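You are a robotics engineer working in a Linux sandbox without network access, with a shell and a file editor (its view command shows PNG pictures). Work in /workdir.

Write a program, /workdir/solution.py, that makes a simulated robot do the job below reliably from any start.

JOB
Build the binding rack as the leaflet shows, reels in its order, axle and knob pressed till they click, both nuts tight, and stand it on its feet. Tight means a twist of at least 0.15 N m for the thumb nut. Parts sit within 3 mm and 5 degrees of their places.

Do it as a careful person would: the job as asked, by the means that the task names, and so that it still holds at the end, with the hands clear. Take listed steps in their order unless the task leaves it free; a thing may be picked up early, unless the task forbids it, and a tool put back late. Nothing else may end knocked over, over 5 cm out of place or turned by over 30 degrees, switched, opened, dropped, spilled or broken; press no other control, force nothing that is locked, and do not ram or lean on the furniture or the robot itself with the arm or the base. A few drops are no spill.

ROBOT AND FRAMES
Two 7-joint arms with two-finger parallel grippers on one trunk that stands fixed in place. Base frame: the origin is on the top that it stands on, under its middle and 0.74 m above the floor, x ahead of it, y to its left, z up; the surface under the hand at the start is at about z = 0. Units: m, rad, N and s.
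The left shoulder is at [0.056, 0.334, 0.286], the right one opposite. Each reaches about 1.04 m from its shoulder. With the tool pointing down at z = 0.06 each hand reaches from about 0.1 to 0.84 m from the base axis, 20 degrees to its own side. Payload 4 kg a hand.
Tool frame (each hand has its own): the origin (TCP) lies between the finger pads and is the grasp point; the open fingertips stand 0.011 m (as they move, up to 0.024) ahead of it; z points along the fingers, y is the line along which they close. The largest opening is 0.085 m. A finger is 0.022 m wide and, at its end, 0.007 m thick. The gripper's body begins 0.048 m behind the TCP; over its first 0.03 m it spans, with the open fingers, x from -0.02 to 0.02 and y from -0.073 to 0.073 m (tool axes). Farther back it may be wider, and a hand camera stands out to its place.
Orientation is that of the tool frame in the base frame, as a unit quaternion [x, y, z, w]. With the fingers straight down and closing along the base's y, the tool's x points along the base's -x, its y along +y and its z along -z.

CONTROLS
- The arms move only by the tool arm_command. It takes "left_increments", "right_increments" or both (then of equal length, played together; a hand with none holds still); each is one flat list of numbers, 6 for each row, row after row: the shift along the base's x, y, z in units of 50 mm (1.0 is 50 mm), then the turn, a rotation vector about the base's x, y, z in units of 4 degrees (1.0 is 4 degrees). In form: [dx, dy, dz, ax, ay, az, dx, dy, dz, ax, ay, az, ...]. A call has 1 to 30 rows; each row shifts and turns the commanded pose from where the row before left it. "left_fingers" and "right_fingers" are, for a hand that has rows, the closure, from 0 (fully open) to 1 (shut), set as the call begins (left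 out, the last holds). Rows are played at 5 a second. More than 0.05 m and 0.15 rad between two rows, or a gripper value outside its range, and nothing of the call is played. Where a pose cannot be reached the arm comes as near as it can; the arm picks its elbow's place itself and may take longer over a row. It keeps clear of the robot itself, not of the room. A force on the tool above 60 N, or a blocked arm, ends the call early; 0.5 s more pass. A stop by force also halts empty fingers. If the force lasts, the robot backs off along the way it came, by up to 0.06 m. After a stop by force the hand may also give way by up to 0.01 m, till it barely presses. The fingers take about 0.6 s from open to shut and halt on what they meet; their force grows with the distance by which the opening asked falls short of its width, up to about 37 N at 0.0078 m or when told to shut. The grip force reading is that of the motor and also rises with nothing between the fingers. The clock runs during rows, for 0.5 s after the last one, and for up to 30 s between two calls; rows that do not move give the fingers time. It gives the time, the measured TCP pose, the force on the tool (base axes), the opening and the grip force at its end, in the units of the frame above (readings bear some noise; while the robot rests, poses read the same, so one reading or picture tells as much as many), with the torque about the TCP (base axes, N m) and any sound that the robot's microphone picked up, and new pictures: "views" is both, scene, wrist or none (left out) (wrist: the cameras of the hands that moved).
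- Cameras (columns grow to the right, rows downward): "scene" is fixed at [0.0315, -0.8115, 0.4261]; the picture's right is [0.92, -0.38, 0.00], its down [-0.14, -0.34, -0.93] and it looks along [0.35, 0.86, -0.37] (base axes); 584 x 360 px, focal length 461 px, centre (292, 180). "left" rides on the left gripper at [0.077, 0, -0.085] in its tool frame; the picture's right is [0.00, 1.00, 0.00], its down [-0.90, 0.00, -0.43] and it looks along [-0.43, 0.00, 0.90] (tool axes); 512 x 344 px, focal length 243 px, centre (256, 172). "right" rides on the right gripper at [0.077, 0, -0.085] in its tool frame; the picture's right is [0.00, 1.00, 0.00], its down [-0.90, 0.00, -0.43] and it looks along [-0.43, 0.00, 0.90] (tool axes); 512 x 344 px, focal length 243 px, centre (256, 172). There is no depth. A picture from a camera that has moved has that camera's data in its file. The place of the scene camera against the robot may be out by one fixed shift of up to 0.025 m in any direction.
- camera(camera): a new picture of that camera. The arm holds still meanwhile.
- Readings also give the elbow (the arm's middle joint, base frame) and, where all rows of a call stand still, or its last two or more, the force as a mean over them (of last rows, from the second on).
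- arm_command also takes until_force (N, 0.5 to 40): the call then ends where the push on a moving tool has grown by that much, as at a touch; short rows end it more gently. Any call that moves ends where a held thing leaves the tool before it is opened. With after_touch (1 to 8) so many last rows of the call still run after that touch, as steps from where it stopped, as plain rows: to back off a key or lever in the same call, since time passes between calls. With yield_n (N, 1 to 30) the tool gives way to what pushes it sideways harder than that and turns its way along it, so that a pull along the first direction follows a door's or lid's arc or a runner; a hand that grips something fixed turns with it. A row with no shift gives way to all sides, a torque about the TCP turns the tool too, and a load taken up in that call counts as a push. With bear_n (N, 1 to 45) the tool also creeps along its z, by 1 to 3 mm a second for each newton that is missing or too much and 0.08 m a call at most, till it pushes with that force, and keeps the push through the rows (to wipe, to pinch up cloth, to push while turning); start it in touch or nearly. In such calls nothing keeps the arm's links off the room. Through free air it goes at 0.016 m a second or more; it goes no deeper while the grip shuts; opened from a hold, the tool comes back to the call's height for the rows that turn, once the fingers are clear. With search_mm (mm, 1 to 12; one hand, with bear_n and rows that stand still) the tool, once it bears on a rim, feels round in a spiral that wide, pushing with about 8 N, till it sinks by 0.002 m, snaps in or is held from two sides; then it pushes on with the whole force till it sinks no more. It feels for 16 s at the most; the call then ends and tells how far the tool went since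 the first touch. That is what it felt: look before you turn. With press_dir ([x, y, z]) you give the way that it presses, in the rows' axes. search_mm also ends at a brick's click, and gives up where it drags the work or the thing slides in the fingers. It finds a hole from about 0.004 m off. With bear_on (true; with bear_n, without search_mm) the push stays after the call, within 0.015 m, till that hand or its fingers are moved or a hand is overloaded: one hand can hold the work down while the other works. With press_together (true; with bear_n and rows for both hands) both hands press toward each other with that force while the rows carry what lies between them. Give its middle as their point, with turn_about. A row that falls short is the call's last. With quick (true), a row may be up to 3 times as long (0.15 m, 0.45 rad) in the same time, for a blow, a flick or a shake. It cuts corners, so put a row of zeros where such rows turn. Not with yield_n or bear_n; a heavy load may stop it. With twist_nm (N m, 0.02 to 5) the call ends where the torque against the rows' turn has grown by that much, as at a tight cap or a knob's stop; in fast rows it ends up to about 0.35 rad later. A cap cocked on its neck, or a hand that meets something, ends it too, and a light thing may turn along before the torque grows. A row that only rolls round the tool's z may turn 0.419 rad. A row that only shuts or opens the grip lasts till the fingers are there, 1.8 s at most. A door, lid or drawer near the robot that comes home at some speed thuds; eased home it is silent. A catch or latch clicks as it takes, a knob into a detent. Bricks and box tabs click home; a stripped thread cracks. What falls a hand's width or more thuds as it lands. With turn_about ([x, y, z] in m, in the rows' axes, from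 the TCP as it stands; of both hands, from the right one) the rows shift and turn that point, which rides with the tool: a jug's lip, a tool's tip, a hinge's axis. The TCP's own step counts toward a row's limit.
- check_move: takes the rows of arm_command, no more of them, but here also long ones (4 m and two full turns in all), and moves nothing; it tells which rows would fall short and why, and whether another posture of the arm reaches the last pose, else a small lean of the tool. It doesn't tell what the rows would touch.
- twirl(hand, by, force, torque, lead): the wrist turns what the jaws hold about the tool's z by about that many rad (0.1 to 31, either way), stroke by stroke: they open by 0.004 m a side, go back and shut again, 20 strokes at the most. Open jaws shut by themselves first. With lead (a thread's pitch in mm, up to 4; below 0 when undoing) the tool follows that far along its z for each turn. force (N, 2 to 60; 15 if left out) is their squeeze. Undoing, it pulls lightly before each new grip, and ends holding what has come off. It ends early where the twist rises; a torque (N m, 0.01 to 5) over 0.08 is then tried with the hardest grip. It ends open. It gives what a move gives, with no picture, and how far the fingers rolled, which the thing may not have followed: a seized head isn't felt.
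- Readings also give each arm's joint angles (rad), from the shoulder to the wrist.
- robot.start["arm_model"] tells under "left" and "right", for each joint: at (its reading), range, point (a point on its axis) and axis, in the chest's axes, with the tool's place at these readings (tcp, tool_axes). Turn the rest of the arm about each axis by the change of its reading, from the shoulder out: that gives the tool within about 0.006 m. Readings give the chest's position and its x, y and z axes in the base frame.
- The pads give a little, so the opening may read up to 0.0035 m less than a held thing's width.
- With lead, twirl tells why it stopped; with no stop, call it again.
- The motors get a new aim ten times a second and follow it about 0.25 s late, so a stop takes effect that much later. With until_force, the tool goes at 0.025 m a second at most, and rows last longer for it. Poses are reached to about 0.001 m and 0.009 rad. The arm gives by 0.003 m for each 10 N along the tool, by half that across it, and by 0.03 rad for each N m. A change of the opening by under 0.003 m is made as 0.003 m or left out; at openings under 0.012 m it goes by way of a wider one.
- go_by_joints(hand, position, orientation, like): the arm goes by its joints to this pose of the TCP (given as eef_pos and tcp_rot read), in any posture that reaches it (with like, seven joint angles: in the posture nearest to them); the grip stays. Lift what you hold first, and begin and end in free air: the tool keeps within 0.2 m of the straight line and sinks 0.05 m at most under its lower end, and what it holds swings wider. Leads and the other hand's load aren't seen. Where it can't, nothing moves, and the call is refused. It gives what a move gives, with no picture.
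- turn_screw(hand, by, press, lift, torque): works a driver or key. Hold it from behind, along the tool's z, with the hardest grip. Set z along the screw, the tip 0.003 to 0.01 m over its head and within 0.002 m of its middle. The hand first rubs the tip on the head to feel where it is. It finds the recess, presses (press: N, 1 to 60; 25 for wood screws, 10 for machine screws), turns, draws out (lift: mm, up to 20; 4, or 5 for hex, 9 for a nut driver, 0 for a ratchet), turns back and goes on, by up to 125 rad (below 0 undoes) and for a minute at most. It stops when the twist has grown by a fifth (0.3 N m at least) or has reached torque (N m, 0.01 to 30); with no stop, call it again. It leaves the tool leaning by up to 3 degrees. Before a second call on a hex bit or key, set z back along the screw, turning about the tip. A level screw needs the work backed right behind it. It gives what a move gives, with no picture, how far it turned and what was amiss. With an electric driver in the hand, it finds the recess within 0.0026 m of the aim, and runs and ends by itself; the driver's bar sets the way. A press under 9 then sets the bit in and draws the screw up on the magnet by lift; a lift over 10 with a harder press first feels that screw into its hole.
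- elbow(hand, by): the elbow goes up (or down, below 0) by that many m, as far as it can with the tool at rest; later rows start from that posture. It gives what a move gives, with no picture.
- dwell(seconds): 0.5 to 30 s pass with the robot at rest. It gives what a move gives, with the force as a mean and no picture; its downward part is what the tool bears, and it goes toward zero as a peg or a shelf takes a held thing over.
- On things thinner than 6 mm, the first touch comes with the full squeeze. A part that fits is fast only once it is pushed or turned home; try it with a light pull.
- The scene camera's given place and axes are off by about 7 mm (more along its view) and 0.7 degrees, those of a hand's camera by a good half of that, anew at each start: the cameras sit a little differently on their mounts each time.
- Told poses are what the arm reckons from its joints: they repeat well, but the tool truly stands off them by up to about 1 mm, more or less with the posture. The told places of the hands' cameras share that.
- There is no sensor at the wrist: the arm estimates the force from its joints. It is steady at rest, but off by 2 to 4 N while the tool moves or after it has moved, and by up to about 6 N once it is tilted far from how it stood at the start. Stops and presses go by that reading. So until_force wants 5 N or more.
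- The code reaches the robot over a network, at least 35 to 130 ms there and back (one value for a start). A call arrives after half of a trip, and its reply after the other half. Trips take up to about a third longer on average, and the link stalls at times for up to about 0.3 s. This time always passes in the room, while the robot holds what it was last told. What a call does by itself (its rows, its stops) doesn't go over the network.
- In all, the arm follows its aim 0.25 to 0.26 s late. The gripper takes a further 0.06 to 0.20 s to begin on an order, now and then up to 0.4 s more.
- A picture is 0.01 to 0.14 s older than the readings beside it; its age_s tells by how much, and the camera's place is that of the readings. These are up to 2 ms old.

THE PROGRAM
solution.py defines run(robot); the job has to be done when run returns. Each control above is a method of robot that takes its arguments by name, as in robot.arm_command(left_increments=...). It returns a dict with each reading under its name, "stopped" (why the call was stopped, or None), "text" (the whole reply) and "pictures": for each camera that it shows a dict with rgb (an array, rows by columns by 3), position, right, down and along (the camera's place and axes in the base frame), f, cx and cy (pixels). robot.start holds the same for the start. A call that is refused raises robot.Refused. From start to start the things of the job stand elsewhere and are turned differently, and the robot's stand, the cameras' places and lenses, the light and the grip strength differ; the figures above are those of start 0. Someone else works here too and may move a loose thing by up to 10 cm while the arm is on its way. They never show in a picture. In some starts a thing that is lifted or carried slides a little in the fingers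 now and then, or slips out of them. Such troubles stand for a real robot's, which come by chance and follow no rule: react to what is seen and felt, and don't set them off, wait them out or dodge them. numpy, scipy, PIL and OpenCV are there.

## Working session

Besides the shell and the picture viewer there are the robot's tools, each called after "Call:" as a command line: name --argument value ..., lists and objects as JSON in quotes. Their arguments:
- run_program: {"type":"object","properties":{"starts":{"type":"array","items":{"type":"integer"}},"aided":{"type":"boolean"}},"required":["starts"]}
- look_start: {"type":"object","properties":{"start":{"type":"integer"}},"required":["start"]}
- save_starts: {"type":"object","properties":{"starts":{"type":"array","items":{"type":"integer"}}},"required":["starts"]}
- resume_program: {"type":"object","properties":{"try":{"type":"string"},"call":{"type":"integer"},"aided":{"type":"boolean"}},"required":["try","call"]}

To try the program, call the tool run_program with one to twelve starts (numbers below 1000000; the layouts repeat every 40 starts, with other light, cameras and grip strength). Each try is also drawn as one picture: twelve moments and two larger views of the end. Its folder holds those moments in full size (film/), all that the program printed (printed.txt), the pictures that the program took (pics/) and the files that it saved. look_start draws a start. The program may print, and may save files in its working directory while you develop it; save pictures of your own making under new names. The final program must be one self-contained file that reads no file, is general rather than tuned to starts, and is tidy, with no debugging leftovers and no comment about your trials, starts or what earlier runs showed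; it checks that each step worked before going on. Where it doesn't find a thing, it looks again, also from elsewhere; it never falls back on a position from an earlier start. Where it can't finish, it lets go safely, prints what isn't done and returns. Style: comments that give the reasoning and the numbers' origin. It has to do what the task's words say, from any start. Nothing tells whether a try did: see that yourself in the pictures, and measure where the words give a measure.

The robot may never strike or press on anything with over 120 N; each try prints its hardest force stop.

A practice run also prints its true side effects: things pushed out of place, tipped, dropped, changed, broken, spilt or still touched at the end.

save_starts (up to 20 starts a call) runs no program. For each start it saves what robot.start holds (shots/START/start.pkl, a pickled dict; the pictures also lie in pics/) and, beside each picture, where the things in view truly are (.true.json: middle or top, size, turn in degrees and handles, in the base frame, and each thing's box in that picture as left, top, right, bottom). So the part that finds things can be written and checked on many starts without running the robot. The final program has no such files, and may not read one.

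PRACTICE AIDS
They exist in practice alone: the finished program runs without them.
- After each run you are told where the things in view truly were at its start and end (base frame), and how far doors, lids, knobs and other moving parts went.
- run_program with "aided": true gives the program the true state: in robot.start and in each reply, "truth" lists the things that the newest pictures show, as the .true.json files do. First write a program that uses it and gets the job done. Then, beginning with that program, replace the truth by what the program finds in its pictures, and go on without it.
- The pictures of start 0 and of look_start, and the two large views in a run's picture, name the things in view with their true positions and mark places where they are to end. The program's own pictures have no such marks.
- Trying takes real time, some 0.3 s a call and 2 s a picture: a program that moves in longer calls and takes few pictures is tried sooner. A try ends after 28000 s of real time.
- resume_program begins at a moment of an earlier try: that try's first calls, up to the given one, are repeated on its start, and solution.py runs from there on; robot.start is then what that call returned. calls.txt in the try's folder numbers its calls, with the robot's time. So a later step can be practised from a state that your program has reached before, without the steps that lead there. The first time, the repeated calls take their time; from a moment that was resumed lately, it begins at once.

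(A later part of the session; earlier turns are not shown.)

```bash
cd /workdir && cat src/i_handle.py
```

```text
# ----------------------------------------------------------------------- taking and placing
# How far above a thing's underside the fingertips end. The axle is held so deep that the
# palm is right over its end, and can push it.
GRIP_LOW = {'spacer': 0.0018, 'reel': 0.005, 'sleeve': 0.060, 'nut': 0.003, 'knob': 0.005,
            'axle': 0.143, 'frame': 0.0025, 'cheek': 0.0025}
# Leans of the hand in degrees, first the usual ones. At 38 the wrist clears the shaft while
# the camera, underneath, still clears the bench. Below 0 the camera is on top.
USUAL_LEANS = {'axle': (0,), 'cheek': (0, 25, -25), 'nut': (0, 38), 'knob': (0, 38)}
MORE_LEANS = (48, 28, 18, 9, -12, -25, -40, -60)
SPARE_OPENING = 0.014
TOUCH = 7.0      # N; the force reading is off by up to 4 N while the arm moves


class Grip:
    """One way for the fingers to hold a thing: the tool's pose in the thing's own frame.

    The upright through point runs through the middle of the pads' square ends.
    """

    def __init__(self, kind, lean, point=(0, 0, 0), side=0, width=None, low=None):
        self.lean, self.width = np.radians(lean), width or 2 * TURNED[kind][0]
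        R = tool_axes(np.radians(side), self.lean)
        height = (low or GRIP_LOW[kind]) + FINGER_HALF * (np.cos(self.lean) + abs(np.sin(self.lean)))
        self.pose = Pose(point + height * Z - R[:, 2] * (finger_reach(self.width) - FINGER_HALF), R)
        self.opening = self.width + SPARE_OPENING


def grips(thing, leans):
    """Round parts are taken across; the cheek across its stem, or across one end of its bar."""
    if thing.kind == 'cheek':
        stem = [((0, -0.035, 0), side, 2 * STEM_HALF) for side in (90, -90)]
        bar = [((x, RODS[0, 1], 0), side, BAR_TOP - FOOT) for x in (-0.038, 0.038) for side in (0, 180)]
        return [Grip('cheek', lean, *place) for lean in leans for place in stem + bar]
    if not thing.fallen:
        return [Grip(thing.kind, lean) for lean in leans]
    # On a fallen part the pads' corners (16 mm from their middle) have to stay off the bench.
    # That leaves a flat ring little pad, unless they reach past its underside.
    point = max(0, 0.0172 - TURNED[thing.kind][0]) * X
    low = {'spacer': -0.003, 'nut': -0.002, 'knob': 0.001, 'axle': 0.1}.get(thing.kind)
    return [Grip(thing.kind, lean, point, low=low) for lean in leans if lean > 30]


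def spins(kind):
    """The turns about its axis that leave a thing as it is."""
    return [lying(0 * Z, yaw) for yaw in np.radians(np.arange(0, 360, 15) if kind in TURNED else [0])]


def backward(tool):
    """The level part of the way from the fingers to the wrist."""
    return flat(-tool.R[:, 2])


class Place:
    """Where a part is to go: a seat on a carrier, or (None) a pose on the bench.

    rise is how far over that seat it meets the shaft or hole that it goes onto. It is
    there once it has come down to within slack of the seat.
    """

    def __init__(self, carrier, seat, rise=0.0, slack=0.008):
        self.carrier, self.seat, self.rise, self.slack = carrier, seat, rise, slack

    @property
    def pose(self):
        return self.carrier.pose @ self.seat if self.carrier else self.seat


class Handler(Lookout):
    """Takes parts up and puts them down, looking before each touch."""

    def take_ways(self, hand, thing, grip):
        """Ways through a pose to look from, one just over the thing, and the grip."""
        alike = spins(thing.kind)
        if thing.fallen:
            alike = [Pose()] + [Pose(thing.height * Z, turn(X, np.pi))] * (thing.kind != 'axle')
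        options = []
        for spin in alike:
            at = thing.pose @ spin @ grip.pose
            near = at.raised(0.045)
            options.append((0, [near.moved(0.085 * Z + 0.05 * backward(at)), near, at], grip))
            if thing.carrier is None and at.R[2, 2] > -0.9:
                # Under something, or close by it, the hand comes in at a slant.
                near = at.moved(0.012 * Z)
                options.append((0.6, [near.moved(-0.12 * at.R[:, 2]), near, at], grip))
        return self.ways(hand, options, opening=grip.opening, load=(thing, grip.pose.inverse()),
                         mate=thing.carrier, others=self.at_home(other(hand)))

    def put_ways(self, hand, thing, hold, opening, place):
        """Ways through a pose to look from, one over the place, and the place itself."""
        options = []
        for spin in spins(thing.kind):
            at = place.pose @ spin @ hold.inverse()
            near = at.raised(place.rise + 0.012)
            for cost, back in ((0, 0.12), (0.5, 0.03)):
                options.append((cost, [near.moved(0.025 * Z + back * backward(at)), near, at], None))
        return self.ways(hand, options, opening=opening, load=(thing, hold), mate=place.carrier,
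                         others=self.at_home(other(hand)))

    def leads_to(self, way):
        """Whether a path leads to the start of a way, with both arms setting out from home."""
        room = self.room(way.hand, way.tag.opening, others=self.at_home(other(way.hand)) + (0, 0, 0, 0.02))
        return room.path(self.homes[way.hand].q, way.q) is not None

    def plans(self, parts, place):
        """Yield (part, way to take it) for grips that also serve at the place, the best first."""
        for leans in (USUAL_LEANS.get(parts[0].kind, (38, 0)), MORE_LEANS):
            ranked, puts = [], {}
            for hand, part in itertools.product(HANDS, parts):
                for k, grip in enumerate(grips(part, leans)):
                    key = hand, k, part.fallen
                    if key not in puts:
                        puts[key] = self.put_ways(hand, part, grip.pose.inverse(), grip.opening, place)
                    ranked += [(puts[key][0].cost + way.cost + abs(grip.lean) + part.fallen + 0.3 * rank, part, way)
                               for rank, way in enumerate(puts[key] and self.take_ways(hand, part, grip)[:3])]
            for _, part, way in sorted(ranked, key=lambda entry: entry[0])[:8]:
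                if self.leads_to(way):
                    yield part, way

    def approach(self, way):
        """Bring an empty hand to the start of a way, with the other one out of the way; False if it cannot."""
        self.go_home(other(way.hand))
        self.set_opening(way.hand, way.tag.opening)
        if self.travel(way.hand, way.q):
            return True
        self.go_home(way.hand)
        return self.travel(way.hand, way.q)

    def fetch(self, plans):
        """Take a part by the first plan that the arm can follow; gives the hand, or None."""
        for part, way in plans:
            if self.approach(way):
                self.take(part, way)
                return way.hand
        return None

    def take(self, thing, way):
        hand, grip, expected = way.hand, way.tag, thing.pose
        self.way_out[hand] = grip.opening, way.poses[1].p[2], way.poses[0]
        for stage in (1, 2):
            self.measure(self.look(hand), thing)
            if thing.pose.distance(expected)[0] > 0.012:
                raise Trouble(f'the {thing.name} has been moved')
            # A round part that stands has no heading of its own to follow.
            pose = thing.pose if thing.fallen or thing.kind in BOARDS else Pose(thing.pose.p, expected.R)
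            _, near, at = (pose @ expected.inverse() @ planned for planned in way.poses)
            self.move(hand, near if stage == 1 else at.raised(0.012))
        if self.move(hand, at, step=0.004, touch=TOUCH + 3):
            thing.lost = True
            raise Trouble(f'the fingers met something at the {thing.name}')
        self.settle(hand, at)
        self.close_on(hand, thing, grip)
        thing.put_on(None, at @ grip.pose.inverse())
        self.held[hand], self.hold[hand] = thing, self.pose(hand).inverse() @ thing.pose
        self.withdraw(hand)

    def close_on(self, hand, thing, grip):
        self.set_opening(hand, 0)
        thing.gripped = self.opening(hand)
        if not -0.004 < thing.gripped - grip.width < 0.003:
            thing.lost = True
            raise Trouble(f'the fingers did not close on the {thing.name}')

    def tool_for(self, hand, target):
        """The tool's pose, nearest to how it stands, that has the held thing at a target."""
        thing = self.held[hand]
        R = swing(thing.pose.R[:, 2], target.R[:, 2]) @ thing.pose.R if thing.kind in TURNED else target.R
        return Pose(target.p, R) @ self.hold[hand].inverse()

    def bring(self, hand, place):
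        """Carry the held part to where it can be lowered onto a place, and measure both."""
        thing = self.held[hand]
        opening = thing.gripped + SPARE_OPENING
        self.go_home(other(hand))
        for _ in range(3):
            hold, target = self.hold[hand], place.pose
            way = self.reach(self.put_ways(hand, thing, hold, opening, place))
            if not way:
                raise Trouble(f'no free way leads to the place for the {thing.name}')
            view = self.look(hand)
            self.measure_hold(view, hand)
            if place.carrier:
                self.measure(view, place.carrier)
            # The way holds good for small changes only.
            changes = np.array([hold.distance(self.hold[hand]), target.distance(place.pose)])
            if (changes < (0.005, 0.06)).all():
                break
        self.way_out[hand] = opening, way.poses[1].p[2], way.poses[0]

    def lower(self, hand, place):
        """Lower the held part onto a place until it rests there, feeling for the way in."""
        self.bring(hand, place)
        thing, target = self.held[hand], place.pose
        at = self.tool_for(hand, target)
        self.move(hand, at.raised(place.rise + 0.012))
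        self.settle(hand, at.raised(place.rise + 0.005), self.hold[hand].p)
        for _ in range(6):
            down = thing.pose.p[2] - target.p[2] + 0.008
            if not self.move(hand, self.pose(hand).raised(-down), step=0.005, touch=TOUCH):
                raise Trouble(f'nothing was felt under the {thing.name}')
            short = thing.pose.p[2] - target.p[2]
            if short < place.slack:
                return
            if not place.rise or short > place.rise + 0.01 or not self.feel_in(hand, short > place.rise - 0.006):
                break
        raise Trouble(f'the {thing.name} does not go onto its place')

    def feel_in(self, hand, on_top):
        """Hop the held part about on the rim that stopped it; tells whether it sank in.

        The doubt about the hole is a cloud of guesses. A miss discounts those near it, and
        the next hop aims where most are left. On top of a shaft, aims were off by 1.2 mm
        along the camera's heading and 0.6 mm across it, and a hole takes from 0.8 mm off.
        Farther down, at the shoulder under a rod's thread, there is less of both.
        """
        thing = self.held[hand]
        rim, yaw = thing.middle, thing.pose.yaw
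        # The cheek's turn counts by how far it moves its holes.
        lever = RODS[1, 0] if thing.kind == 'cheek' else 0.0
        spread, catch = ((0.0016, 0.001, 0.013 * lever), 0.0008) if on_top else ((0.0007, 0.0007, 0.008 * lever), 0.0005)
        guesses = lying(0 * Z, self.pose(hand).yaw).at(np.random.default_rng(0).normal(size=(1500, 3)) * spread)
        near, odds = np.linalg.norm(guesses[:, None] - guesses, axis=2) < catch, np.ones(len(guesses))
        for hop in range(24):
            here = flat(thing.middle - rim) + wrap(thing.pose.yaw - yaw) * lever * Z
            odds[np.linalg.norm(guesses - here, axis=1) < catch] *= 0.1
            change = guesses[(near @ odds).argmax()] - here
            spin = change[2] / lever * Z if lever else 0 * Z
            shift = flat(change) + np.cross(spin, self.pose(hand).p - thing.middle)
            # Aiming 2.5 mm under the rim presses on it with some 6 N.
            rows = np.outer([0.004 if hop else 0.0015, 0.002, 0, -0.004, -0.002, 0], [0, 0, 1, 0, 0, 0])
            rows[1] += [*shift, *spin]
            stopped = self.rows(hand, rows)
            self.check_hold(hand)
            if stopped or thing.middle[2] < rim[2] - 0.0014:
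                return not stopped
        return False

    def let_go(self, hand, place):
        thing = self.held[hand]
        self.held[hand] = None
        thing.put_on(place.carrier, place.seat)
        self.heard.clear()
        self.withdraw(hand)
        if 'thud' in self.heard:
            thing.lost = True
            raise Trouble(f'the {thing.name} fell when it was let go')

    def free_poses(self, thing):
        """Empty places for a thing in the part of the bench that is easy to work on, the best first."""
        others = np.vstack([self.fixtures, spheres_of(
            t for t in self.things if t is not thing and t.carrier is not thing and not t.lost)])
        others = others[others[:, 2] < TIP_Z + 0.05]
        yaws = np.radians(np.arange(0, 360, 45)) if thing.kind in BOARDS else [0]
        middle, own = flat(thing.pose.local(thing.middle)), own_balls(thing.kind)[::3]
        ranked = []
        for spot, yaw in itertools.product(plane_grid(np.arange(0.2, 0.5, 0.04),
                                                      np.arange(-0.3, 0.4, 0.05)).reshape(-1, 3), yaws):
            pose = lying(spot, yaw) @ Pose(-middle)
            apart = np.linalg.norm(pose.at(own[:, :3])[:, None, :2] - others[:, :2], axis=2)
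            gap = min((apart - own[:, 3:] - others[:, 3]).min(), (self.corner - spot[:2]).min() - 0.1)
            if gap > 0.015:
                # Room round it counts most; the frame should not be moved far either.
                effort = np.dot(thing.pose.distance(pose), (1, 0.04)) * (thing.kind == 'frame')
                ranked.append((np.linalg.norm(spot - (0.33, 0.03, 0)) - 3 * min(gap, 0.09) + effort, pose))
        poses = []
        for _, pose in sorted(ranked, key=lambda entry: entry[0]):
            if all(np.dot(pose.distance(better), (1, 0.1)) > 0.06 for better in poses):
                poses.append(pose)
        return poses

    def put_down(self, hand):
        """Get rid of the held part: back into the holder, or onto a free spot."""
        thing, holder = self.held[hand], self.all('holder')[0]
        places = [Place(holder, seat, AXLE_STUB if kind == 'axle' else PEG_TOP - HOLDER_H, 0.006)
                  for kind, seat in HOLDER_SEATS if kind == thing.kind
                  and all(rider.seat.distance(seat)[0] > 0.01 for rider in holder.riders)]
        places += [Place(None, pose) for pose in self.free_poses(thing)[:20] if thing.kind != 'axle']
        for place in places:
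            if self.put_ways(hand, thing, self.hold[hand], thing.gripped + SPARE_OPENING, place):
                self.lower(hand, place)
                return self.let_go(hand, place)
        raise Trouble(f'there is no place to put the {thing.name} down')
```

```bash
cd /workdir && cat src/k_job.py exp/dev.py
```

```text
# ---------------------------------------------------------------------------------- the job
STACK = [('spacer', SPACER_SEATS[0])] + [
    step for k in range(4) for step in (('reel', REEL_SEATS[k]), ('spacer', SPACER_SEATS[k + 1]))]
STEPS = ([('axle', AXLE_SEAT)] + STACK + [('sleeve', seat) for seat in SLEEVE_SEATS]
         + [('cheek', CHEEK_SEAT)] + [('nut', seat) for seat in NUT_SEATS] + [('knob', KNOB_SEAT)])
THREAD = 0.019           # length of a rod's thread, at whose end a part can rest on the shank
# How far over its seat a part may stop and be let go. A nut sinks 6 mm before its thread
# catches. The cheek has to be past the rods' shoulders, 8 mm over its seat.
SLACK = {'axle': 0.008, 'cheek': 0.004, 'nut': 0.0095, 'knob': 0.007}
# Where else over its seat a part can come to rest on its shaft.
PERCHES = {'nut': (0.003, 0.0065), 'knob': (0.002,), 'axle': (0.003,)}
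TRIES = 8
EASY = 1.5               # a way that costs more comes close to things or to the joints' ends


class Job(RackHandler):
    def __init__(self, robot):
        super().__init__(robot)
        self.done = 0            # steps of STEPS that are finished
        self.fast = set()        # parts that have clicked home or are tight

    def place_for(self, step):
        kind, seat = STEPS[step]
        return Place(self.frame, seat, AXLE_STUB if kind == 'axle' else TIP_Z - seat.p[2], SLACK.get(kind, 0.008))

    def parts_for(self, step):
        kind, seat = STEPS[step]
        colour = self.order[REEL_SEATS.index(seat)] if kind == 'reel' else None
        return [part for part in self.all(kind) if part.colour == colour and part not in self.frame.riders[:step]]

    def find_lost(self):
        """Find what is astray. A part may have slid down its shaft or back into the holder."""
        for thing in sorted((t for t in self.things if t.lost), key=lambda t: t.carrier is not None):
            places = [(thing.carrier, thing.seat)] if thing.carrier or thing.pose.p[2] < 0.002 else []
            if thing is self.frame:
                pose = thing.pose
                degrees = np.degrees(np.arccos(np.clip(pose.R[2, 2], -1, 1)))
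                places = [(None, tipped(pose, end - degrees)) for end in (0, 90)]
                places = [(None, p.raised(z - p.p[2])) for (_, p), z in zip(places, (0, -FOOT))]
            elif thing.kind in TURNED or thing.kind == 'cheek':
                seats = [(self.all('holder')[0], seat) for kind, seat in HOLDER_SEATS if kind == thing.kind]
                if self.done < len(STEPS) and thing in self.parts_for(self.done):
                    seat = STEPS[self.done][1]
                    seats += [(self.frame, seat.raised(dz)) for dz in (0, *PERCHES.get(thing.kind, ()))]
                    if thing.kind in ('sleeve', 'cheek'):
                        seats += [(self.frame, Pose(flat(seat.p) + (TIP_Z - THREAD) * Z))]
                places += [(carrier, seat) for carrier, seat in seats
                           if np.hypot(*(carrier.pose.at(seat.p) - thing.pose.p)[:2]) < 0.02]
            self.find(thing, places)

    def relocate(self, thing, poses, wanted):
        """Move a thing to the first of these poses that it can get to and where wanted() holds."""
        for pose in poses:
            place = Place(None, pose)
            if thing is self.frame:
                ways = self.shifts(pose)
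            else:
                ways = list(itertools.islice(self.plans([thing], place), 2))
            with supposing(thing, pose):
                if not (ways and wanted()):
                    continue
            if thing is self.frame:
                if self.move_rack(ways):
                    return True
            elif hand := self.fetch(ways):
                self.lower(hand, place)
                self.let_go(hand, place)
                return True
        return False

    def make_room(self, wanted, things):
        """Move one of these things, or of their neighbours, to where wanted() holds.

        If no single move does that, a neighbour is cleared away to give the next try more room.
        """
        neighbours = self.neighbours(things)
        for thing in things[:1] + neighbours + things[1:]:
            if thing in neighbours:
                with supposing(thing, Pose((-2, 0, 0))):
                    if not wanted():
                        continue
            if self.relocate(thing, self.free_poses(thing)[:60 if thing.kind in BOARDS else 6], wanted):
                return
        for thing in neighbours:
            away = [pose for pose in self.free_poses(thing)
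                    if all(np.linalg.norm(pose.p - near.middle) > 0.25 for near in things)]
            if self.relocate(thing, away[:6], lambda: True):
                return
        raise NoRoom(f'the hands cannot get at the {things[0].name} as they need to')

    def workable(self):
        """Whether, with the frame where it is, a hand gets to each seat and to both nuts with ease."""
        before = [(thing, thing.carrier, thing.seat) for thing in self.things if thing.carrier is not self.frame]
        try:
            for step in range(self.done, len(STEPS)):
                place, part = self.place_for(step), self.parts_for(step)[0]
                part.put_on(self.frame, place.seat)
                if part.kind == 'nut':
                    costs = (cost - 1 for cost, *_ in self.screw_plans(part))
                else:
                    costs = (way.cost for grip in grips(part, USUAL_LEANS.get(part.kind, (38, 0))) for hand in HANDS
                             for way in self.put_ways(hand, part, grip.pose.inverse(), grip.opening, place))
                if not any(cost < EASY for cost in costs):
                    return False
            return True
        finally:
            for thing, carrier, seat in before:
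                thing.put_on(carrier, seat)

    def neighbours(self, things):
        """The loose things near these, the nearest first."""
        loose = {t: min(np.linalg.norm(flat(t.middle - thing.middle)) for thing in things) for t in self.things
                 if t.carrier is None and t.kind not in ('leaflet', 'holder', 'axle') and t not in things}
        return sorted((t for t in loose if loose[t] < 0.3), key=loose.get)

    def install(self):
        """Put the next part on."""
        place, parts = self.place_for(self.done), self.parts_for(self.done)
        if any(part.carrier is self.frame and part.seat.distance(place.seat)[0] < place.slack for part in parts):
            return
        hand = next((hand for hand in HANDS if self.held[hand] in parts), None)
        for _ in range(5):
            hand = hand or self.fetch(self.plans(parts, place))
            if hand:
                part = self.held[hand]
                part.turned = 0.0
                self.lower(hand, place)
                if part.kind in ('axle', 'knob') and self.press(hand):
                    self.fast.add(part)
                return self.let_go(hand, place)
            self.make_room(lambda: any(self.plans(parts, place)),
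                           [part for part in parts if part.carrier is None][:1] + [self.frame])
        raise Trouble(f'the {parts[0].name} cannot be taken as its seat requires')

    def press_home(self, part):
        """Press on a part's top with shut fingertips till it clicks."""
        top = part.pose.at((0, 0, part.height)) + (finger_reach(0) + 0.025) * Z
        ways = []
        for hand in HANDS:
            poses = [Pose(top, tool_axes(side)) for side in np.radians(np.arange(0, 360, 30))]
            ways += self.ways(hand, [(0, [pose.raised(0.03), pose.raised(-0.025)], None) for pose in poses],
                              opening=0.0, mate=self.frame, others=self.at_home(other(hand)))
        for way in sorted(ways, key=lambda way: way.cost)[:6]:
            hand = way.hand
            self.go_home(other(hand))
            if self.reach([way]):
                self.measure(self.look(hand), self.frame)
                self.set_opening(hand, 0)
                self.way_out[hand] = 0, way.poses[0].p[2], way.poses[0]
                self.settle(hand, Pose(flat(part.pose.p) + top[2] * Z, way.poses[0].R))
                self.heard.clear()
                touched = self.move(hand, self.pose(hand).raised(-0.032), step=0.004, touch=TOUCH)
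                if not (touched and (self.clicked() or self.press(hand))):
                    raise Trouble(f'the {part.name} did not click')
                self.withdraw(hand)
                return
        raise Trouble(f'no free way leads to the top of the {part.name}')

    def tighten(self, nut):
        for _ in range(3):
            if self.screw(nut, self.screw_plans(nut)):
                return
            self.make_room(lambda: self.screw_plans(nut), [self.frame])
        raise Trouble('the hands find no room to tighten a nut')

    def step(self):
        """Put the next part on, and make it fast if it is one of those."""
        self.install()
        part = self.frame.riders[self.done]
        if part not in self.fast and part.kind in ('axle', 'knob', 'nut'):
            (self.tighten if part.kind == 'nut' else self.press_home)(part)
            self.fast.add(part)
        self.done += 1

    def stand_up(self):
        """Tip the rack onto its feet, first turning it to where an arm can do that with ease."""
        for limit in EASY * np.array([1, 1.5, 2, 3]):
            if self.frame.fallen or self.move_rack(self.tippings(limit)):
                return
            with contextlib.suppress(NoRoom):
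                self.make_room(lambda: self.tippings(limit), [self.frame])
        raise Trouble('the hands find no room to stand the rack up')

    def clear_away(self):
        """Bring both hands out of close quarters, the higher one first."""
        for hand in sorted(HANDS, key=lambda hand: -self.pose(hand).p[2]):
            self.withdraw(hand)

    def persist(self, task):
        """Do a task; after each mishap sort things out and go at it again."""
        for attempt in range(TRIES):
            try:
                self.clear_away()
                self.find_lost()
                # A part that has twice failed to go on is gripped anew.
                wanted = self.parts_for(self.done) if self.done < len(STEPS) and attempt % 3 < 2 else []
                for hand in HANDS:
                    if self.held[hand] and self.held[hand] not in wanted:
                        self.put_down(hand)
                return task()
            except (Trouble, self.robot.Refused) as mishap:
                print('Mishap:', mishap)
        raise Trouble('that did not get better with more tries')

    def prepare(self):
        """While the frame is bare and easy to carry, move it if it lies badly for the work to come."""
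        for _ in range(4):
            if self.workable():
                return
            with contextlib.suppress(NoRoom):
                self.make_room(self.workable, [self.frame])

    def build(self):
        self.persist(self.prepare)
        while self.done < len(STEPS):
            self.persist(self.step)
        self.persist(self.stand_up)

    def park(self):
        """Put down what the hands still hold and take them out of the way, as far as that works."""
        for action, hand in itertools.product((self.withdraw, self.put_down, self.go_home), HANDS):
            if self.homes and (self.held[hand] or action != self.put_down):
                with contextlib.suppress(Trouble, self.robot.Refused):
                    action(hand)


def run(robot):
    job = Job(robot)
    try:
        job.survey()
        job.build()
    except (Trouble, robot.Refused) as mishap:
        left = [kind for kind, _ in STEPS[job.done:]]
        print(f'Stopped: {mishap}. Not done:', ', '.join(left + ['standing the rack up']))
    else:
        print('The rack is built and stands on its feet.')
    job.park()


# ---- development harness
import pickle as _pk, time as _tm
np.set_printoptions(precision=4, suppress=True, linewidth=170)
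_LOG=open('dev.txt','w'); _VIEWS=open('views.pkl','wb'); _N=[0]; _T0=_tm.time()
_print=print
def dbg(*a): _print(*a,file=_LOG,flush=True)
_call=Hands.call
def _call2(self,control,**k):
    _N[0]+=1
    try: st=_call(self,control,**k)
    except Exception as e: dbg(_N[0],'REFUSED',control,e); raise
    h=k.get('hand') or ('left' if 'left_increments' in k else 'right'); o=self.reading
    ex=[l[:150] for l in o['text'].split('\n') if not l.startswith(('left_','right_','chest','t:','left joints','right joints'))]
    n=len(k.get(h+'_increments',[]))//6
    ex=[e for e in ex if e]
    if n==1 and len(k)==1 and not ex: return st
    dbg(' ',_N[0],'t%.0f'%o['t'],'r%.0f'%(_tm.time()-_T0),control[:5],h[0],n or '',{a:(round(b,2) if isinstance(b,float) else b) for a,b in k.items() if a not in('hand','position','orientation','like') and 'incr' not in a} or '',np.array(o[h+'_eef_pos']),'F',np.array(o[h+'_ft_force']),'w',o[h+'_gripper_width'],('dq %.2f'%np.abs(np.array(k['like'])-self.joints(h)).max()) if 'like' in k else '',ex or '')
    return st
Hands.call=_call2
_K={'frame':'rack frame','spacer':'spacer ring','reel':'binding reel','sleeve':'rail sleeve','cheek':'end cheek','axle':'reel axle','nut':'thumb nut','knob':'axle knob','holder':'rail holder'}
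def _mid(t): return t.pose.at((0,-0.033,0.1075)) if t.kind=='frame' else t.middle
_vinit=View.__init__
def _vinit2(self,picture,mount,tool,opening,parts):
    _vinit(self,picture,mount,tool,opening,parts)
    import sys; f=sys._getframe(1); st=[]
    while f and len(st)<5: st.append(f.f_code.co_name); f=f.f_back
    hand=sys._getframe(1).f_locals.get('hand'); H=sys._getframe(1).f_locals.get('self')
    things=[(t.kind,t.name,t.pose.p,t.pose.R,t.lost) for t in getattr(H,'things',[])]
    self.n=_N[0]
    for tr in (getattr(getattr(H,'robot',None),'_truth',None) or []) if things else []:
        c=[t for t in H.things if _K.get(t.kind)==tr['name'] and t.kind!='holder']
        if c:
            e,t=min(((_mid(t)-tr['centre'],t) for t in c),key=lambda x:np.linalg.norm(x[0]))
            if np.linalg.norm(e)>(0.004 if t in H.held.values() else 0.008): dbg('    OFF v%d'%_N[0],tr['name'],tr['centre'],'tilt',tr['tilt'],'nearest',t.name,(e*1000).round(0),'held' if t in H.held.values() else '','lost' if any(t.lost for t in c) else '')
    _pk.dump(dict(n=_N[0],hand=hand,stack=st,picture=picture,mount=mount.copy(),p=tool.p,R=tool.R,opening=opening,parts=parts,things=things,truth=getattr(getattr(H,'robot',None),'_truth',None)),_VIEWS); _VIEWS.flush()
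View.__init__=_vinit2
class _Robot:
    def __init__(s,r): s._r=r; s._truth=r.start.get('truth')
    def __getattr__(s,a): return getattr(s._r,a)
    def camera(s,**k):
        _N[0]+=1; o=s._r.camera(**k); s._truth=o.get('truth'); return o
    def check_move(s,**k):
        _N[0]+=1; return s._r.check_move(**k)
def _true(H,thing):
    K={'frame':'rack frame','spacer':'spacer ring','reel':'binding reel','sleeve':'rail sleeve','cheek':'end cheek','axle':'reel axle','nut':'thumb nut','knob':'axle knob','holder':'rail holder'}
    m=_mid(thing)
    c=[t for t in getattr(H.robot,'_truth',None) or [] if t['name']==K[thing.kind]]
    if not c: return ''
    t=min(c,key=lambda t:np.linalg.norm(t['centre']-m))
    return 'est-true %s tilt %s'%(((m-t['centre'])*1000).round(1),t.get('tilt'))+(' dyaw %.1f'%np.degrees(wrap(thing.pose.yaw-np.radians(t['yaw']))) if thing.kind in BOARDS else '')
_last=[]
_fit=fit
def fit(*a,**k):
    _last.append(_fit(*a,**k)); return _last[-1]
def _wrap(name,get):
    f=getattr(Lookout,name)
    def g(self,view,x,*a,**k):
        t=get(self,x); p=t.pose; _last.clear(); r='LOST'
        try: r=f(self,view,x,*a,**k); return r
        finally: dbg('   ',name,'v%d'%view.n,t.name,r,' '.join('%d/%.2f'%l[0] for l in _last),'moved',((t.middle-(p@t.pose.inverse()).at(t.middle))*1000).round(1),'turn',np.degrees(to_rotvec(t.pose.R@p.R.T)).round(1),_true(self,t))
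    setattr(Lookout,name,g)
_wrap('measure',lambda s,x:x); _wrap('measure_hold',lambda s,x:s.held[x])
def _trace(cls,name,before=None,after=None):
    f=getattr(cls,name)
    def g(self,*a,**k):
        if before: dbg('==',name,*before(self,*a,**k))
        c=_tm.process_time(); r=f(self,*a,**k)
        if after: dbg('   ',name,'->',*after(self,r,*a,**k),'cpu %.0f'%(_tm.process_time()-c))
        return r
    setattr(cls,name,g)
_trace(Handler,'take',lambda s,t,w:(t.name,t.pose.p,w.hand,'lean %.0f'%np.degrees(w.tag.lean),'side %.0f'%np.degrees(heading(w.poses[-1].R[:,0])),'cost %.2f'%w.cost))
_trace(Handler,'feel_in',lambda s,h,top:('SHORT',s.held[h].name,s.held[h].pose.p,top),lambda s,r,h,top:(r,s.held[h].pose.p))
_trace(Handler,'lower',None,lambda s,r,h,pl:(s.held[h].name,'off seat',((s.held[h].pose.p-pl.pose.p)*1000).round(1)))
_trace(Handler,'put_down',lambda s,h:(h,s.held[h].name))
_trace(Lookout,'find',lambda s,t,pl:(t.name,t.pose.p,len(pl)),lambda s,r,t,pl:(t.pose.p,'fallen' if t.fallen else '',t.carrier and t.carrier.name,_true(s,t)))
_trace(RackHandler,'reach_round',lambda s,w:(w.hand,'lean %.0f'%np.degrees(w.tag.lean),w.tag.pose.p,'cost %.2f'%w.cost,'route',len(w.poses),'frame',s.frame.pose.p,'yaw %.0f'%np.degrees(s.frame.pose.yaw)))
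_trace(Job,'make_room',lambda s,w,th:([t.name for t in th],),lambda s,r,w,th:())
_trace(RackHandler,'stroke',None,lambda s,r,h,n,*a:(r,'turns %.2f'%(n.turned/2/np.pi)))
_trace(RackHandler,'screw_plans',None,lambda s,r,n:([(round(c,2),h.hand,t[0].tag) for c,h,t in r[:4]],))
def print(*a): _print(*a); dbg('PRINT',*a)
import io as _io, base64 as _b64, zlib as _zl, types as _ty, traceback as _tb
class _P(_pk.Pickler):
    def persistent_id(s,o):
        if isinstance(o,Pose):
            for k,(_,seat) in enumerate(STEPS):
                if o is seat: return 'STEP%d'%k
        if isinstance(o,(type,_ty.FunctionType)) and globals().get(o.__name__) is o and o.__module__==Pose.__module__: return o.__name__
class _U(_pk.Unpickler):
    def persistent_load(s,n): return STEPS[int(n[4:])][1] if n.startswith('STEP') else globals()[n]
def ckpt(job,label='',**extra):
    d={k:v for k,v in job.__dict__.items() if k not in('robot',)}
    d['reading']={k:v for k,v in job.reading.items() if k not in('pictures','truth')}
    with open('ck_%d.pkl'%_N[0],'wb') as f: _P(f).dump((d,extra))
    dbg('## ckpt',_N[0],label)
def _ck(cls,name):
    if not hasattr(cls,name): return
    f=getattr(cls,name)
    def g(self,*a,**k):
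        ckpt(self,name+' %d'%self.done); return f(self,*a,**k)
    setattr(cls,name,g)
for _n in ('step','lower','tighten','stand_up','press_home','find_lost_'): _ck(Job,_n)
_STATE=None
def experiment(job,extra): job.build()
_run=run
def run(robot):
    _pk.dump({k:v for k,v in robot.start.items() if k!='pictures'},open('start.pkl','wb'))
    try:
        if _STATE:
            d,extra=_U(_io.BytesIO(_zl.decompress(_b64.b64decode(_STATE[1])))).load(); _N[0]=_STATE[0]
            job=Job.__new__(Job); job.__dict__.update(d); job.robot=_Robot(robot)
            if not hasattr(job,'done'):
                job.done=len(job.frame.riders); job.fast=set(job.frame.riders[:1]); job.way_out=dict.fromkeys(HANDS)
                for k,r in enumerate(job.frame.riders): r.seat=STEPS[k][1]
            for t in job.things: t.__dict__.setdefault('turned',0.0)
            experiment(job,extra)
        else: _run(_Robot(robot))
    except Exception: dbg(_tb.format_exc(limit=-3)); print('EXC',_tb.format_exc().splitlines()[-1])
    finally: dbg('real %.0f s, cpu %.0f s'%(_tm.time()-_T0,_tm.process_time()))
```

```bash
cd /workdir && ls runs | tail -30; ls runs/025_start1 | head -40; tail -5 runs/025_start1/calls.txt | cut -c1-300; cat runs/025_start1/printed.txt | tail -30 | cut -c1-250
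```

```text
012_start0
013_start0
014_start0
015_start0
016_start0
017_start0
017_start1
017_start14
017_start2
017_start3
017_start4
018_start2
019_start2
020_start2
021_start2
022_start2
023_start2
024_start2
025_start1
025_start10
025_start11
025_start12
025_start14
025_start3
025_start4
025_start5
025_start6
025_start7
025_start8
025_start9
calls.txt
ck_106.pkl
ck_119.pkl
ck_133.pkl
ck_146.pkl
ck_162.pkl
ck_173.pkl
ck_191.pkl
ck_203.pkl
ck_217.pkl
ck_229.pkl
ck_24.pkl
ck_244.pkl
ck_255.pkl
ck_273.pkl
ck_287.pkl
ck_297.pkl
ck_315.pkl
ck_328.pkl
ck_343.pkl
ck_358.pkl
ck_371.pkl
ck_386.pkl
ck_39.pkl
ck_399.pkl
ck_411.pkl
ck_428.pkl
ck_440.pkl
ck_454.pkl
ck_472.pkl
ck_487.pkl
ck_498.pkl
ck_597.pkl
ck_61.pkl
ck_613.pkl
ck_628.pkl
ck_744.pkl
ck_759.pkl
ck_779.pkl
ck_81.pkl
820 1446.5 s arm_command
821 1447.3 s arm_command
822 1447.5 s camera
823 1451.4 s go_by_joints
824 1455.0 s go_by_joints
Mishap: the purple reel is no longer where it was
The rack is built and stands on its feet.
```

```bash
cd /workdir && for s in 1 3 5 6 7 8 9 11 12 14; do echo "--- $s"; grep -E "stroke ->|ckpt.*tighten" runs/025_start$s/dev.txt | sed 's/ cpu.*//; s/ *stroke -> //; s/turns //' | tr '\n' ';'; echo; done
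```

```text
--- 1
## ckpt 498 tighten 15;False 0.71;False 1.43;False 2.15;False 2.86;False 3.58;False 4.30;False 5.01;False 5.73;True 5.99;True 6.08;## ckpt 628 tighten 16;False 0.72;False 1.43;True 1.80;False 2.25;False 2.69;False 3.14;False 3.58;False 4.03;True 4.23;False 4.36;True 4.70;True 4.76;
--- 3
## ckpt 602 tighten 15;False 0.72;True 0.77;True 1.03;False 1.16;True 1.51;False 1.63;False 2.08;True 2.20;False 2.33;False 2.77;True 2.81;False 2.93;False 3.38;False 3.83;False 4.27;False 4.72;False 5.16;False 5.61;False 6.06;True 6.06;True 6.07;## ckpt 803 tighten 16;False 0.72;False 1.43;False 2.15;False 2.87;False 3.58;False 4.30;False 5.02;False 5.73;True 5.84;True 5.84;
--- 5
## ckpt 580 tighten 15;False 0.72;False 1.43;False 2.15;False 2.87;False 3.58;False 4.30;False 5.01;False 5.73;True 5.80;False 5.92;True 6.09;True 6.11;## ckpt 731 tighten 16;False 0.72;False 1.43;False 2.15;False 2.87;False 3.58;False 4.30;False 5.02;False 5.74;True 5.83;True 5.90;
--- 6
## ckpt 484 tighten 15;False 0.72;True 1.28;False 1.72;False 2.17;True 2.37;False 2.50;False 2.94;False 3.39;False 3.83;False 4.28;False 4.72;False 5.17;False 5.62;False 6.06;True 6.07;True 6.08;## ckpt 653 tighten 16;False 0.72;False 1.43;False 2.15;False 2.87;False 3.58;True 4.05;False 4.50;False 4.94;False 5.39;False 5.83;True 6.05;True 6.10;
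--- 7
## ckpt 532 tighten 15;False 0.72;True 0.99;False 1.43;False 1.88;False 2.32;False 2.77;False 3.22;False 3.66;True 4.00;False 4.13;False 4.57;False 5.02;False 5.47;False 5.91;True 6.00;True 6.05;## ckpt 710 tighten 16;## ckpt 725 tighten 16;## ckpt 740 tighten 16;## ckpt 755 tighten 16;## ckpt 770 tighten 16;## ckpt 785 tighten 16;True 0.04;False 0.49;True 0.52;False 0.65;False 1.10;True 1.31;False 1.44;False 1.88;True 2.27;True 2.29;## ckpt 892 tighten 16;False 3.01;False 3.72;False 4.44;True 5.08;False 5.53;False 5.97;True 6.11;True 6.12;
--- 8
## ckpt 492 tighten 15;True 0.11;False 0.56;False 1.00;False 1.45;True 1.50;False 1.63;False 2.08;False 2.52;True 2.57;True 2.59;## ckpt 590 tighten 15;False 3.30;False 4.02;False 4.74;False 5.45;True 5.49;False 5.62;True 5.65;False 5.78;True 6.03;True 6.05;## ckpt 724 tighten 16;False 0.72;False 1.43;False 2.15;False 2.87;False 3.58;False 4.30;False 5.02;True 5.20;False 5.65;True 5.81;False 5.93;True 6.08;True 6.09;
--- 9
## ckpt 569 tighten 15;False 0.72;False 1.43;False 2.15;False 2.87;False 3.58;False 4.30;False 5.02;False 5.73;True 5.90;True 5.91;## ckpt 695 tighten 16;False 0.72;False 1.43;False 2.15;False 2.86;False 3.58;False 4.30;False 5.02;False 5.73;True 5.79;True 5.83;
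--- 11
## ckpt 498 tighten 15;False 0.72;False 1.43;False 2.15;False 2.87;False 3.58;False 4.30;False 5.02;False 5.73;True 6.02;True 6.09;## ckpt 629 tighten 16;False 0.72;True 0.85;False 1.29;False 1.74;True 2.07;False 2.20;False 2.64;True 2.84;False 2.97;True 3.04;False 3.16;False 3.61;True 3.68;False 3.81;False 4.25;False 4.70;False 5.15;False 5.59;True 5.70;True 5.77;
--- 12
## ckpt 521 tighten 15;False 0.72;True 0.82;False 1.27;False 1.71;False 2.16;True 2.28;False 2.41;False 2.85;True 2.94;True 3.04;## ckpt 620 tighten 15;False 3.75;False 4.47;True 4.63;True 4.64;False 4.77;True 4.82;False 4.95;True 5.35;True 5.37;## ckpt 742 tighten 16;False 0.72;True 1.12;False 1.56;True 1.67;False 1.80;True 1.84;False 1.97;True 2.00;False 2.13;True 2.19;False 2.32;True 2.40;True 2.44;## ckpt 868 tighten 16;True 2.51;False 2.96;False 3.40;False 3.85;False 4.29;False 4.74;True 4.96;True 5.08;
--- 14
## ckpt 489 tighten 15;False 0.72;False 1.43;False 2.15;False 2.87;False 3.58;False 4.30;False 5.02;False 5.73;True 5.99;True 6.00;## ckpt 613 tighten 16;False 0.72;False 1.43;False 2.15;False 2.87;False 3.59;False 4.30;False 5.02;False 5.74;True 5.78;False 5.91;True 6.10;True 6.11;
```

```bash
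cd /workdir && grep -l -i twirl runs/*/calls.txt; grep -h -i -A1 "twirl" runs/0*/dev.txt runs/0*/printed.txt 2>/dev/null | cut -c1-420 | head -50; grep -n twirl exp/*.py | head
```

```text
runs/019_start2/calls.txt
runs/020_start2/calls.txt
  627 t871 twirl l  {'by': 6.3, 'lead': 1.0, 'torque': 0.05} [0.3564 0.1343 0.2414] F [-1.  -0.2 -1.1] w 0.0372  ['fingers rolled: 6.301', 'strokes: 4']
t: 871.3
--
  630 t901 twirl l  {'by': 6.3, 'lead': 1.0, 'torque': 0.05} [0.3565 0.1356 0.2411] F [ 0.3  0.3 -0.8] w 0.0359  ['fingers rolled: 6.301', 'strokes: 3']
t: 901.2
--
  624 t897 r649 twirl l  {'by': 20, 'lead': 1.0, 'torque': 0.25} [0.3571 0.1362 0.2394] F [ 1.2 -0.4  0.9] w 0.0372  ['fingers rolled: 15.184', 'strokes: 6']
[ 0.045  0.234 -0.634  1.876  0.15   1.068  2.672] [0.14, 0.12, 0.22]
--
  626 t956 r1094 twirl l  {'by': 20, 'lead': 1.0, 'torque': 0.25} [0.3589 0.1362 0.2415] F [1.5 0.2 0.2] w 0.0  ['fingers rolled: 10.647', 'strokes: 4', 'stopped: the grip shut on nothing']
[-0.173  0.304 -0.946  1.866  0.284  1.096  0.611] [0.06, 0.2, 0.16]
```

```bash
cd /workdir && awk '/ckpt 498 tighten 15/,/ckpt 597/' runs/025_start1/dev.txt | cut -c1-230 | head -130
```

```text
## ckpt 498 tighten 15
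    screw_plans -> [(np.float64(0.96), 'right', 4.5), (np.float64(1.43), 'right', 4.5), (np.float64(1.98), 'right', 4.5), (np.float64(2.18), 'left', 4.5)] cpu 1
  499 t829 r1194 go_by l   [0.3867 0.3645 0.3749] F [-1.8 -1.5  0.5] w 0.0381 dq 0.02 
  500 t832 r1196 go_by l   [0.236  0.5062 0.4502] F [-1.6 -0.4  1.6] w 0.0381 dq 0.02 
  501 t836 r1199 go_by r   [0.3727 0.0019 0.1914] F [ 0.  -1.3  0.1] w 0.0688 dq 0.00 
== reach_round right lean 55 [-0.0013  0.0073  0.1285] cost 0.33 route 3 frame [ 0.3436  0.0947 -0.    ] yaw -172
    measure v503 frame True 433/0.79 435/0.79 435/0.79 moved [ 0.7 -0.3 -0. ] turn [0.  0.  0.1] est-true [-0.1  0.1  0.5] tilt 0 dyaw -0.3
  504 t839 r1202 arm_c r 5  [0.3615 0.0405 0.1622] F [ 1.  -0.7  1.7] w 0.0688  
  505 t843 r1204 arm_c r 14 {'until_force': 10.0} [0.3476 0.0875 0.1287] F [-0.2  0.5  2. ] w 0.0688  
  506 t844 r1205 arm_c r 3  [0.3468 0.0871 0.1292] F [ 0.2 -0.9  1.5] w 0.0688  
  508 t851 r1210 go_by l   [0.3855 0.1749 0.279 ] F [ 0.  -0.2 -1.5] w 0.0381 dq 0.02 
    measure v510 frame True 299/0.69 294/0.70 295/0.71 moved [ 0.1 -0.5  0. ] turn [ 0.  -0.  -0.4] est-true [ 0.  -0.4  0.5] tilt 0 dyaw -0.7
  511 t855 r1213 arm_c l 12 {'until_force': 10.0} [0.3862 0.1737 0.2291] F [-1.8 -0.9  0.2] w 0.0381  
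  512 t856 r1214 arm_c l 3  [0.3864 0.1737 0.2294] F [-2.3 -1.2  1.1] w 0.0381  
  514 t858 r1226 arm_c l 1 {'left_fingers': 1.0} [0.3861 0.1739 0.2292] F [-2.9 -0.2  0.8] w 0.0255  
  516 t866 r1342 arm_c l 13 {'twist_nm': 0.25} [0.3859 0.1745 0.2282] F [-0.4 -0.4  1.7] w 0.0255  
  517 t867 r1352 arm_c l 1 {'left_fingers': 0.53} [0.3859 0.1744 0.2282] F [-0.6 -0.4  1. ] w 0.0403  
  518 t871 r1355 arm_c l 13  [0.3864 0.1742 0.2279] F [-2.9  0.  -0.8] w 0.0403  
    stroke -> False turns 0.71 cpu 0
  519 t872 r1356 arm_c l 3  [0.3863 0.1739 0.2297] F [-1.8 -1.1  0.2] w 0.0403  
  521 t874 r1364 arm_c l 1 {'left_fingers': 1.0} [0.386  0.174  0.2297] F [-2.4 -0.6  0.2] w 0.0255  
  523 t879 r1428 arm_c l 13 {'twist_nm': 0.25} [0.3869 0.1741 0.2292] F [0.  0.1 3. ] w 0.0255  
  524 t880 r1435 arm_c l 1 {'left_fingers': 0.53} [0.3859 0.1741 0.2279] F [-0.7 -0.6  0.9] w 0.0407  
  525 t885 r1437 arm_c l 13  [0.3857 0.1737 0.228 ] F [-1.1 -1.  -0.4] w 0.0403  
    stroke -> False turns 1.43 cpu 0
  526 t886 r1438 arm_c l 3  [0.387  0.1738 0.2287] F [-1.2 -0.3  1.4] w 0.0403  
  528 t888 r1439 arm_c l 2  [0.386  0.1739 0.2301] F [-2.1  0.7 -0.4] w 0.0403  
  530 t890 r1441 arm_c l 2  [0.3867 0.1738 0.229 ] F [-2.8 -1.2  0.3] w 0.0403  
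  532 t892 r1448 arm_c l 1 {'left_fingers': 1.0} [0.3865 0.1738 0.2291] F [-2.7 -0.4  0.3] w 0.0241  
  534 t897 r1523 arm_c l 13 {'twist_nm': 0.25} [0.3873 0.1745 0.2284] F [-0.2 -0.4  1.9] w 0.0241  
  535 t898 r1528 arm_c l 1 {'left_fingers': 0.53} [0.387  0.174  0.2273] F [-1.9 -2.1 -0.3] w 0.0403  
  536 t902 r1531 arm_c l 13  [0.387  0.1738 0.2277] F [-1.5 -1.8 -1.5] w 0.04  
    stroke -> False turns 2.15 cpu 0
  537 t904 r1532 arm_c l 3  [0.3862 0.1741 0.2287] F [-1.1 -2.1 -1.6] w 0.04  
  539 t905 r1534 arm_c l 2  [0.386  0.174  0.2296] F [-3.6 -1.1  0.6] w 0.04  
  541 t907 r1541 arm_c l 1 {'left_fingers': 1.0} [0.3861 0.1742 0.2296] F [-3.2  0.1  1.2] w 0.0255  
  543 t912 r1607 arm_c l 13 {'twist_nm': 0.25} [0.3865 0.1749 0.2292] F [-0.3  1.9  2. ] w 0.0252  
  544 t913 r1613 arm_c l 1 {'left_fingers': 0.53} [0.3859 0.1738 0.2285] F [-0.5  0.3  1. ] w 0.0403  
  545 t918 r1616 arm_c l 13  [0.3867 0.1743 0.2284] F [-1.6 -1.3  1.4] w 0.0403  
    stroke -> False turns 2.86 cpu 0
  546 t919 r1617 arm_c l 3  [0.3865 0.1734 0.2291] F [-1.8 -0.9 -0.7] w 0.0403  
  548 t921 r1622 arm_c l 1 {'left_fingers': 1.0} [0.3862 0.1734 0.2291] F [-2.  -0.7 -0.5] w 0.0259  
  550 t927 r1687 arm_c l 13 {'twist_nm': 0.25} [0.3866 0.1739 0.2286] F [-1.2  1.5  2.7] w 0.0259  
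  551 t928 r1693 arm_c l 1 {'left_fingers': 0.53} [0.3864 0.1739 0.2273] F [-1.6  0.   0.5] w 0.04  
  552 t932 r1696 arm_c l 13  [0.3857 0.1731 0.2275] F [-1.6  0.2 -0.1] w 0.04  
    stroke -> False turns 3.58 cpu 0
  553 t933 r1697 arm_c l 3  [0.3872 0.1746 0.23  ] F [-1.5 -1.4 -1.1] w 0.04  
  555 t935 r1698 arm_c l 2  [0.3868 0.1736 0.2294] F [-0.7 -1.  -2. ] w 0.04  
  557 t937 r1710 arm_c l 1 {'left_fingers': 1.0} [0.3864 0.1738 0.2292] F [-1.7 -0.1 -1.4] w 0.0252  
  559 t944 r1813 arm_c l 13 {'twist_nm': 0.25} [0.3873 0.1743 0.2289] F [0.8 0.8 2. ] w 0.0241  
  560 t945 r1820 arm_c l 1 {'left_fingers': 0.53} [0.3865 0.1742 0.2275] F [ 0.2 -0.5 -0.9] w 0.0403  
  561 t949 r1823 arm_c l 13  [0.3861 0.1733 0.2278] F [-1.4 -1.3  0.4] w 0.04  
    stroke -> False turns 4.30 cpu 0
  562 t951 r1824 arm_c l 3  [0.3866 0.1745 0.2291] F [-2.6 -1.6 -0.1] w 0.04  
  564 t952 r1832 arm_c l 1 {'left_fingers': 1.0} [0.3867 0.1745 0.2291] F [-2.2 -0.9  0.2] w 0.0252  
  566 t958 r1905 arm_c l 13 {'twist_nm': 0.25} [0.3867 0.1747 0.2285] F [-1.8  2.1  1.5] w 0.0252  
  567 t960 r1916 arm_c l 1 {'left_fingers': 0.53} [0.3863 0.1745 0.2274] F [-2.2 -1.  -0.1] w 0.04  
  568 t964 r1919 arm_c l 13  [0.3864 0.1741 0.2274] F [-2.8 -0.1  1.5] w 0.04  
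    stroke -> False turns 5.01 cpu 0
  569 t965 r1920 arm_c l 3  [0.3868 0.1744 0.2293] F [-1.2 -0.6  0.9] w 0.04  
  571 t967 r1926 arm_c l 1 {'left_fingers': 1.0} [0.3868 0.1745 0.2292] F [-1.1 -0.6  1.2] w 0.0259  
  573 t973 r2007 arm_c l 13 {'twist_nm': 0.25} [0.3865 0.1747 0.2287] F [-1.3  2.9  1.4] w 0.0259  
  574 t974 r2014 arm_c l 1 {'left_fingers': 0.53} [0.3865 0.1749 0.2275] F [-3.2  1.5 -0.6] w 0.04  
  575 t979 r2017 arm_c l 13  [0.3862 0.1744 0.2278] F [-2.1 -0.7  0.2] w 0.04  
    stroke -> False turns 5.73 cpu 0
  576 t980 r2033 arm_c r 1 {'right_fingers': 1.0} [0.3466 0.0872 0.1295] F [-0.4  0.3  1.8] w 0.054  
  577 t982 r2047 arm_c l 3  [0.3867 0.1737 0.2291] F [-0.2 -0.6  0.6] w 0.04  
  579 t984 r2068 arm_c l 1 {'left_fingers': 1.0} [0.3869 0.1737 0.2292] F [ 0.3 -0.6  0.8] w 0.0252  
  581 t990 r2154 arm_c l 29 {'twist_nm': 0.25} [0.3882 0.175  0.2289] F [-0.3 -1.2  0.3] w 0.0241  ['stopped in row 17 (left hand): the torque grew by the amount asked; the commanded pose is now the measured one']
  582 t991 r2164 arm_c l 1 {'left_fingers': 0.53} [0.3882 0.1749 0.2288] F [-1.1 -1.7  0.1] w 0.0403  
  583 t993 r2185 arm_c l 6  [0.3878 0.1749 0.229 ] F [-1.9  0.5  1.7] w 0.04  
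    stroke -> True turns 5.99 cpu 0
  584 t995 r2196 arm_c l 3  [0.387  0.1742 0.229 ] F [-1.3 -0.8  1.3] w 0.0403  
  586 t996 r2214 arm_c l 2  [0.3859 0.1742 0.2294] F [-3.2 -1.3 -0.3] w 0.04  
  588 t998 r2233 arm_c l 1 {'left_fingers': 1.0} [0.386  0.1743 0.2296] F [-3.5 -1.2  0.4] w 0.0241  
  590 t1004 r2313 arm_c l 22 {'twist_nm': 0.25} [0.3864 0.1741 0.2295] F [0.  1.1 1.7] w 0.0241  ['stopped in row 16 (left hand): the torque grew by the amount asked; the commanded pose is now the measured one']
  591 t1006 r2325 arm_c l 1 {'left_fingers': 0.53} [0.3864 0.174  0.2295] F [0.2 0.1 0.8] w 0.0403  
  592 t1007 r2340 arm_c l 3  [0.3863 0.174  0.2297] F [-2.7 -0.2 -1.9] w 0.04  
    stroke -> True turns 6.08 cpu 0
  593 t1009 r2362 arm_c l 7  [0.3867 0.174  0.2791] F [-1.1 -0.3  0.1] w 0.0403  
  594 t1010 r2375 arm_c l 3  [0.385  0.1751 0.2798] F [-0.2 -1.1 -0.2] w 0.04  
  595 t1017 r2449 go_by l   [0.2364 0.5066 0.4501] F [-1.4  0.1  0.7] w 0.0403 dq 0.06 
  596 t1018 r2456 arm_c r 1 {'right_fingers': 0.18} [0.3461 0.0865 0.1294] F [0.5 0.8 0.9] w 0.0699  
  597 t1020 r2457 arm_c r 8  [0.3737 0.0005 0.1923] F [-1.   0.4  0.2] w 0.0699  
## ckpt 597 step 16
```

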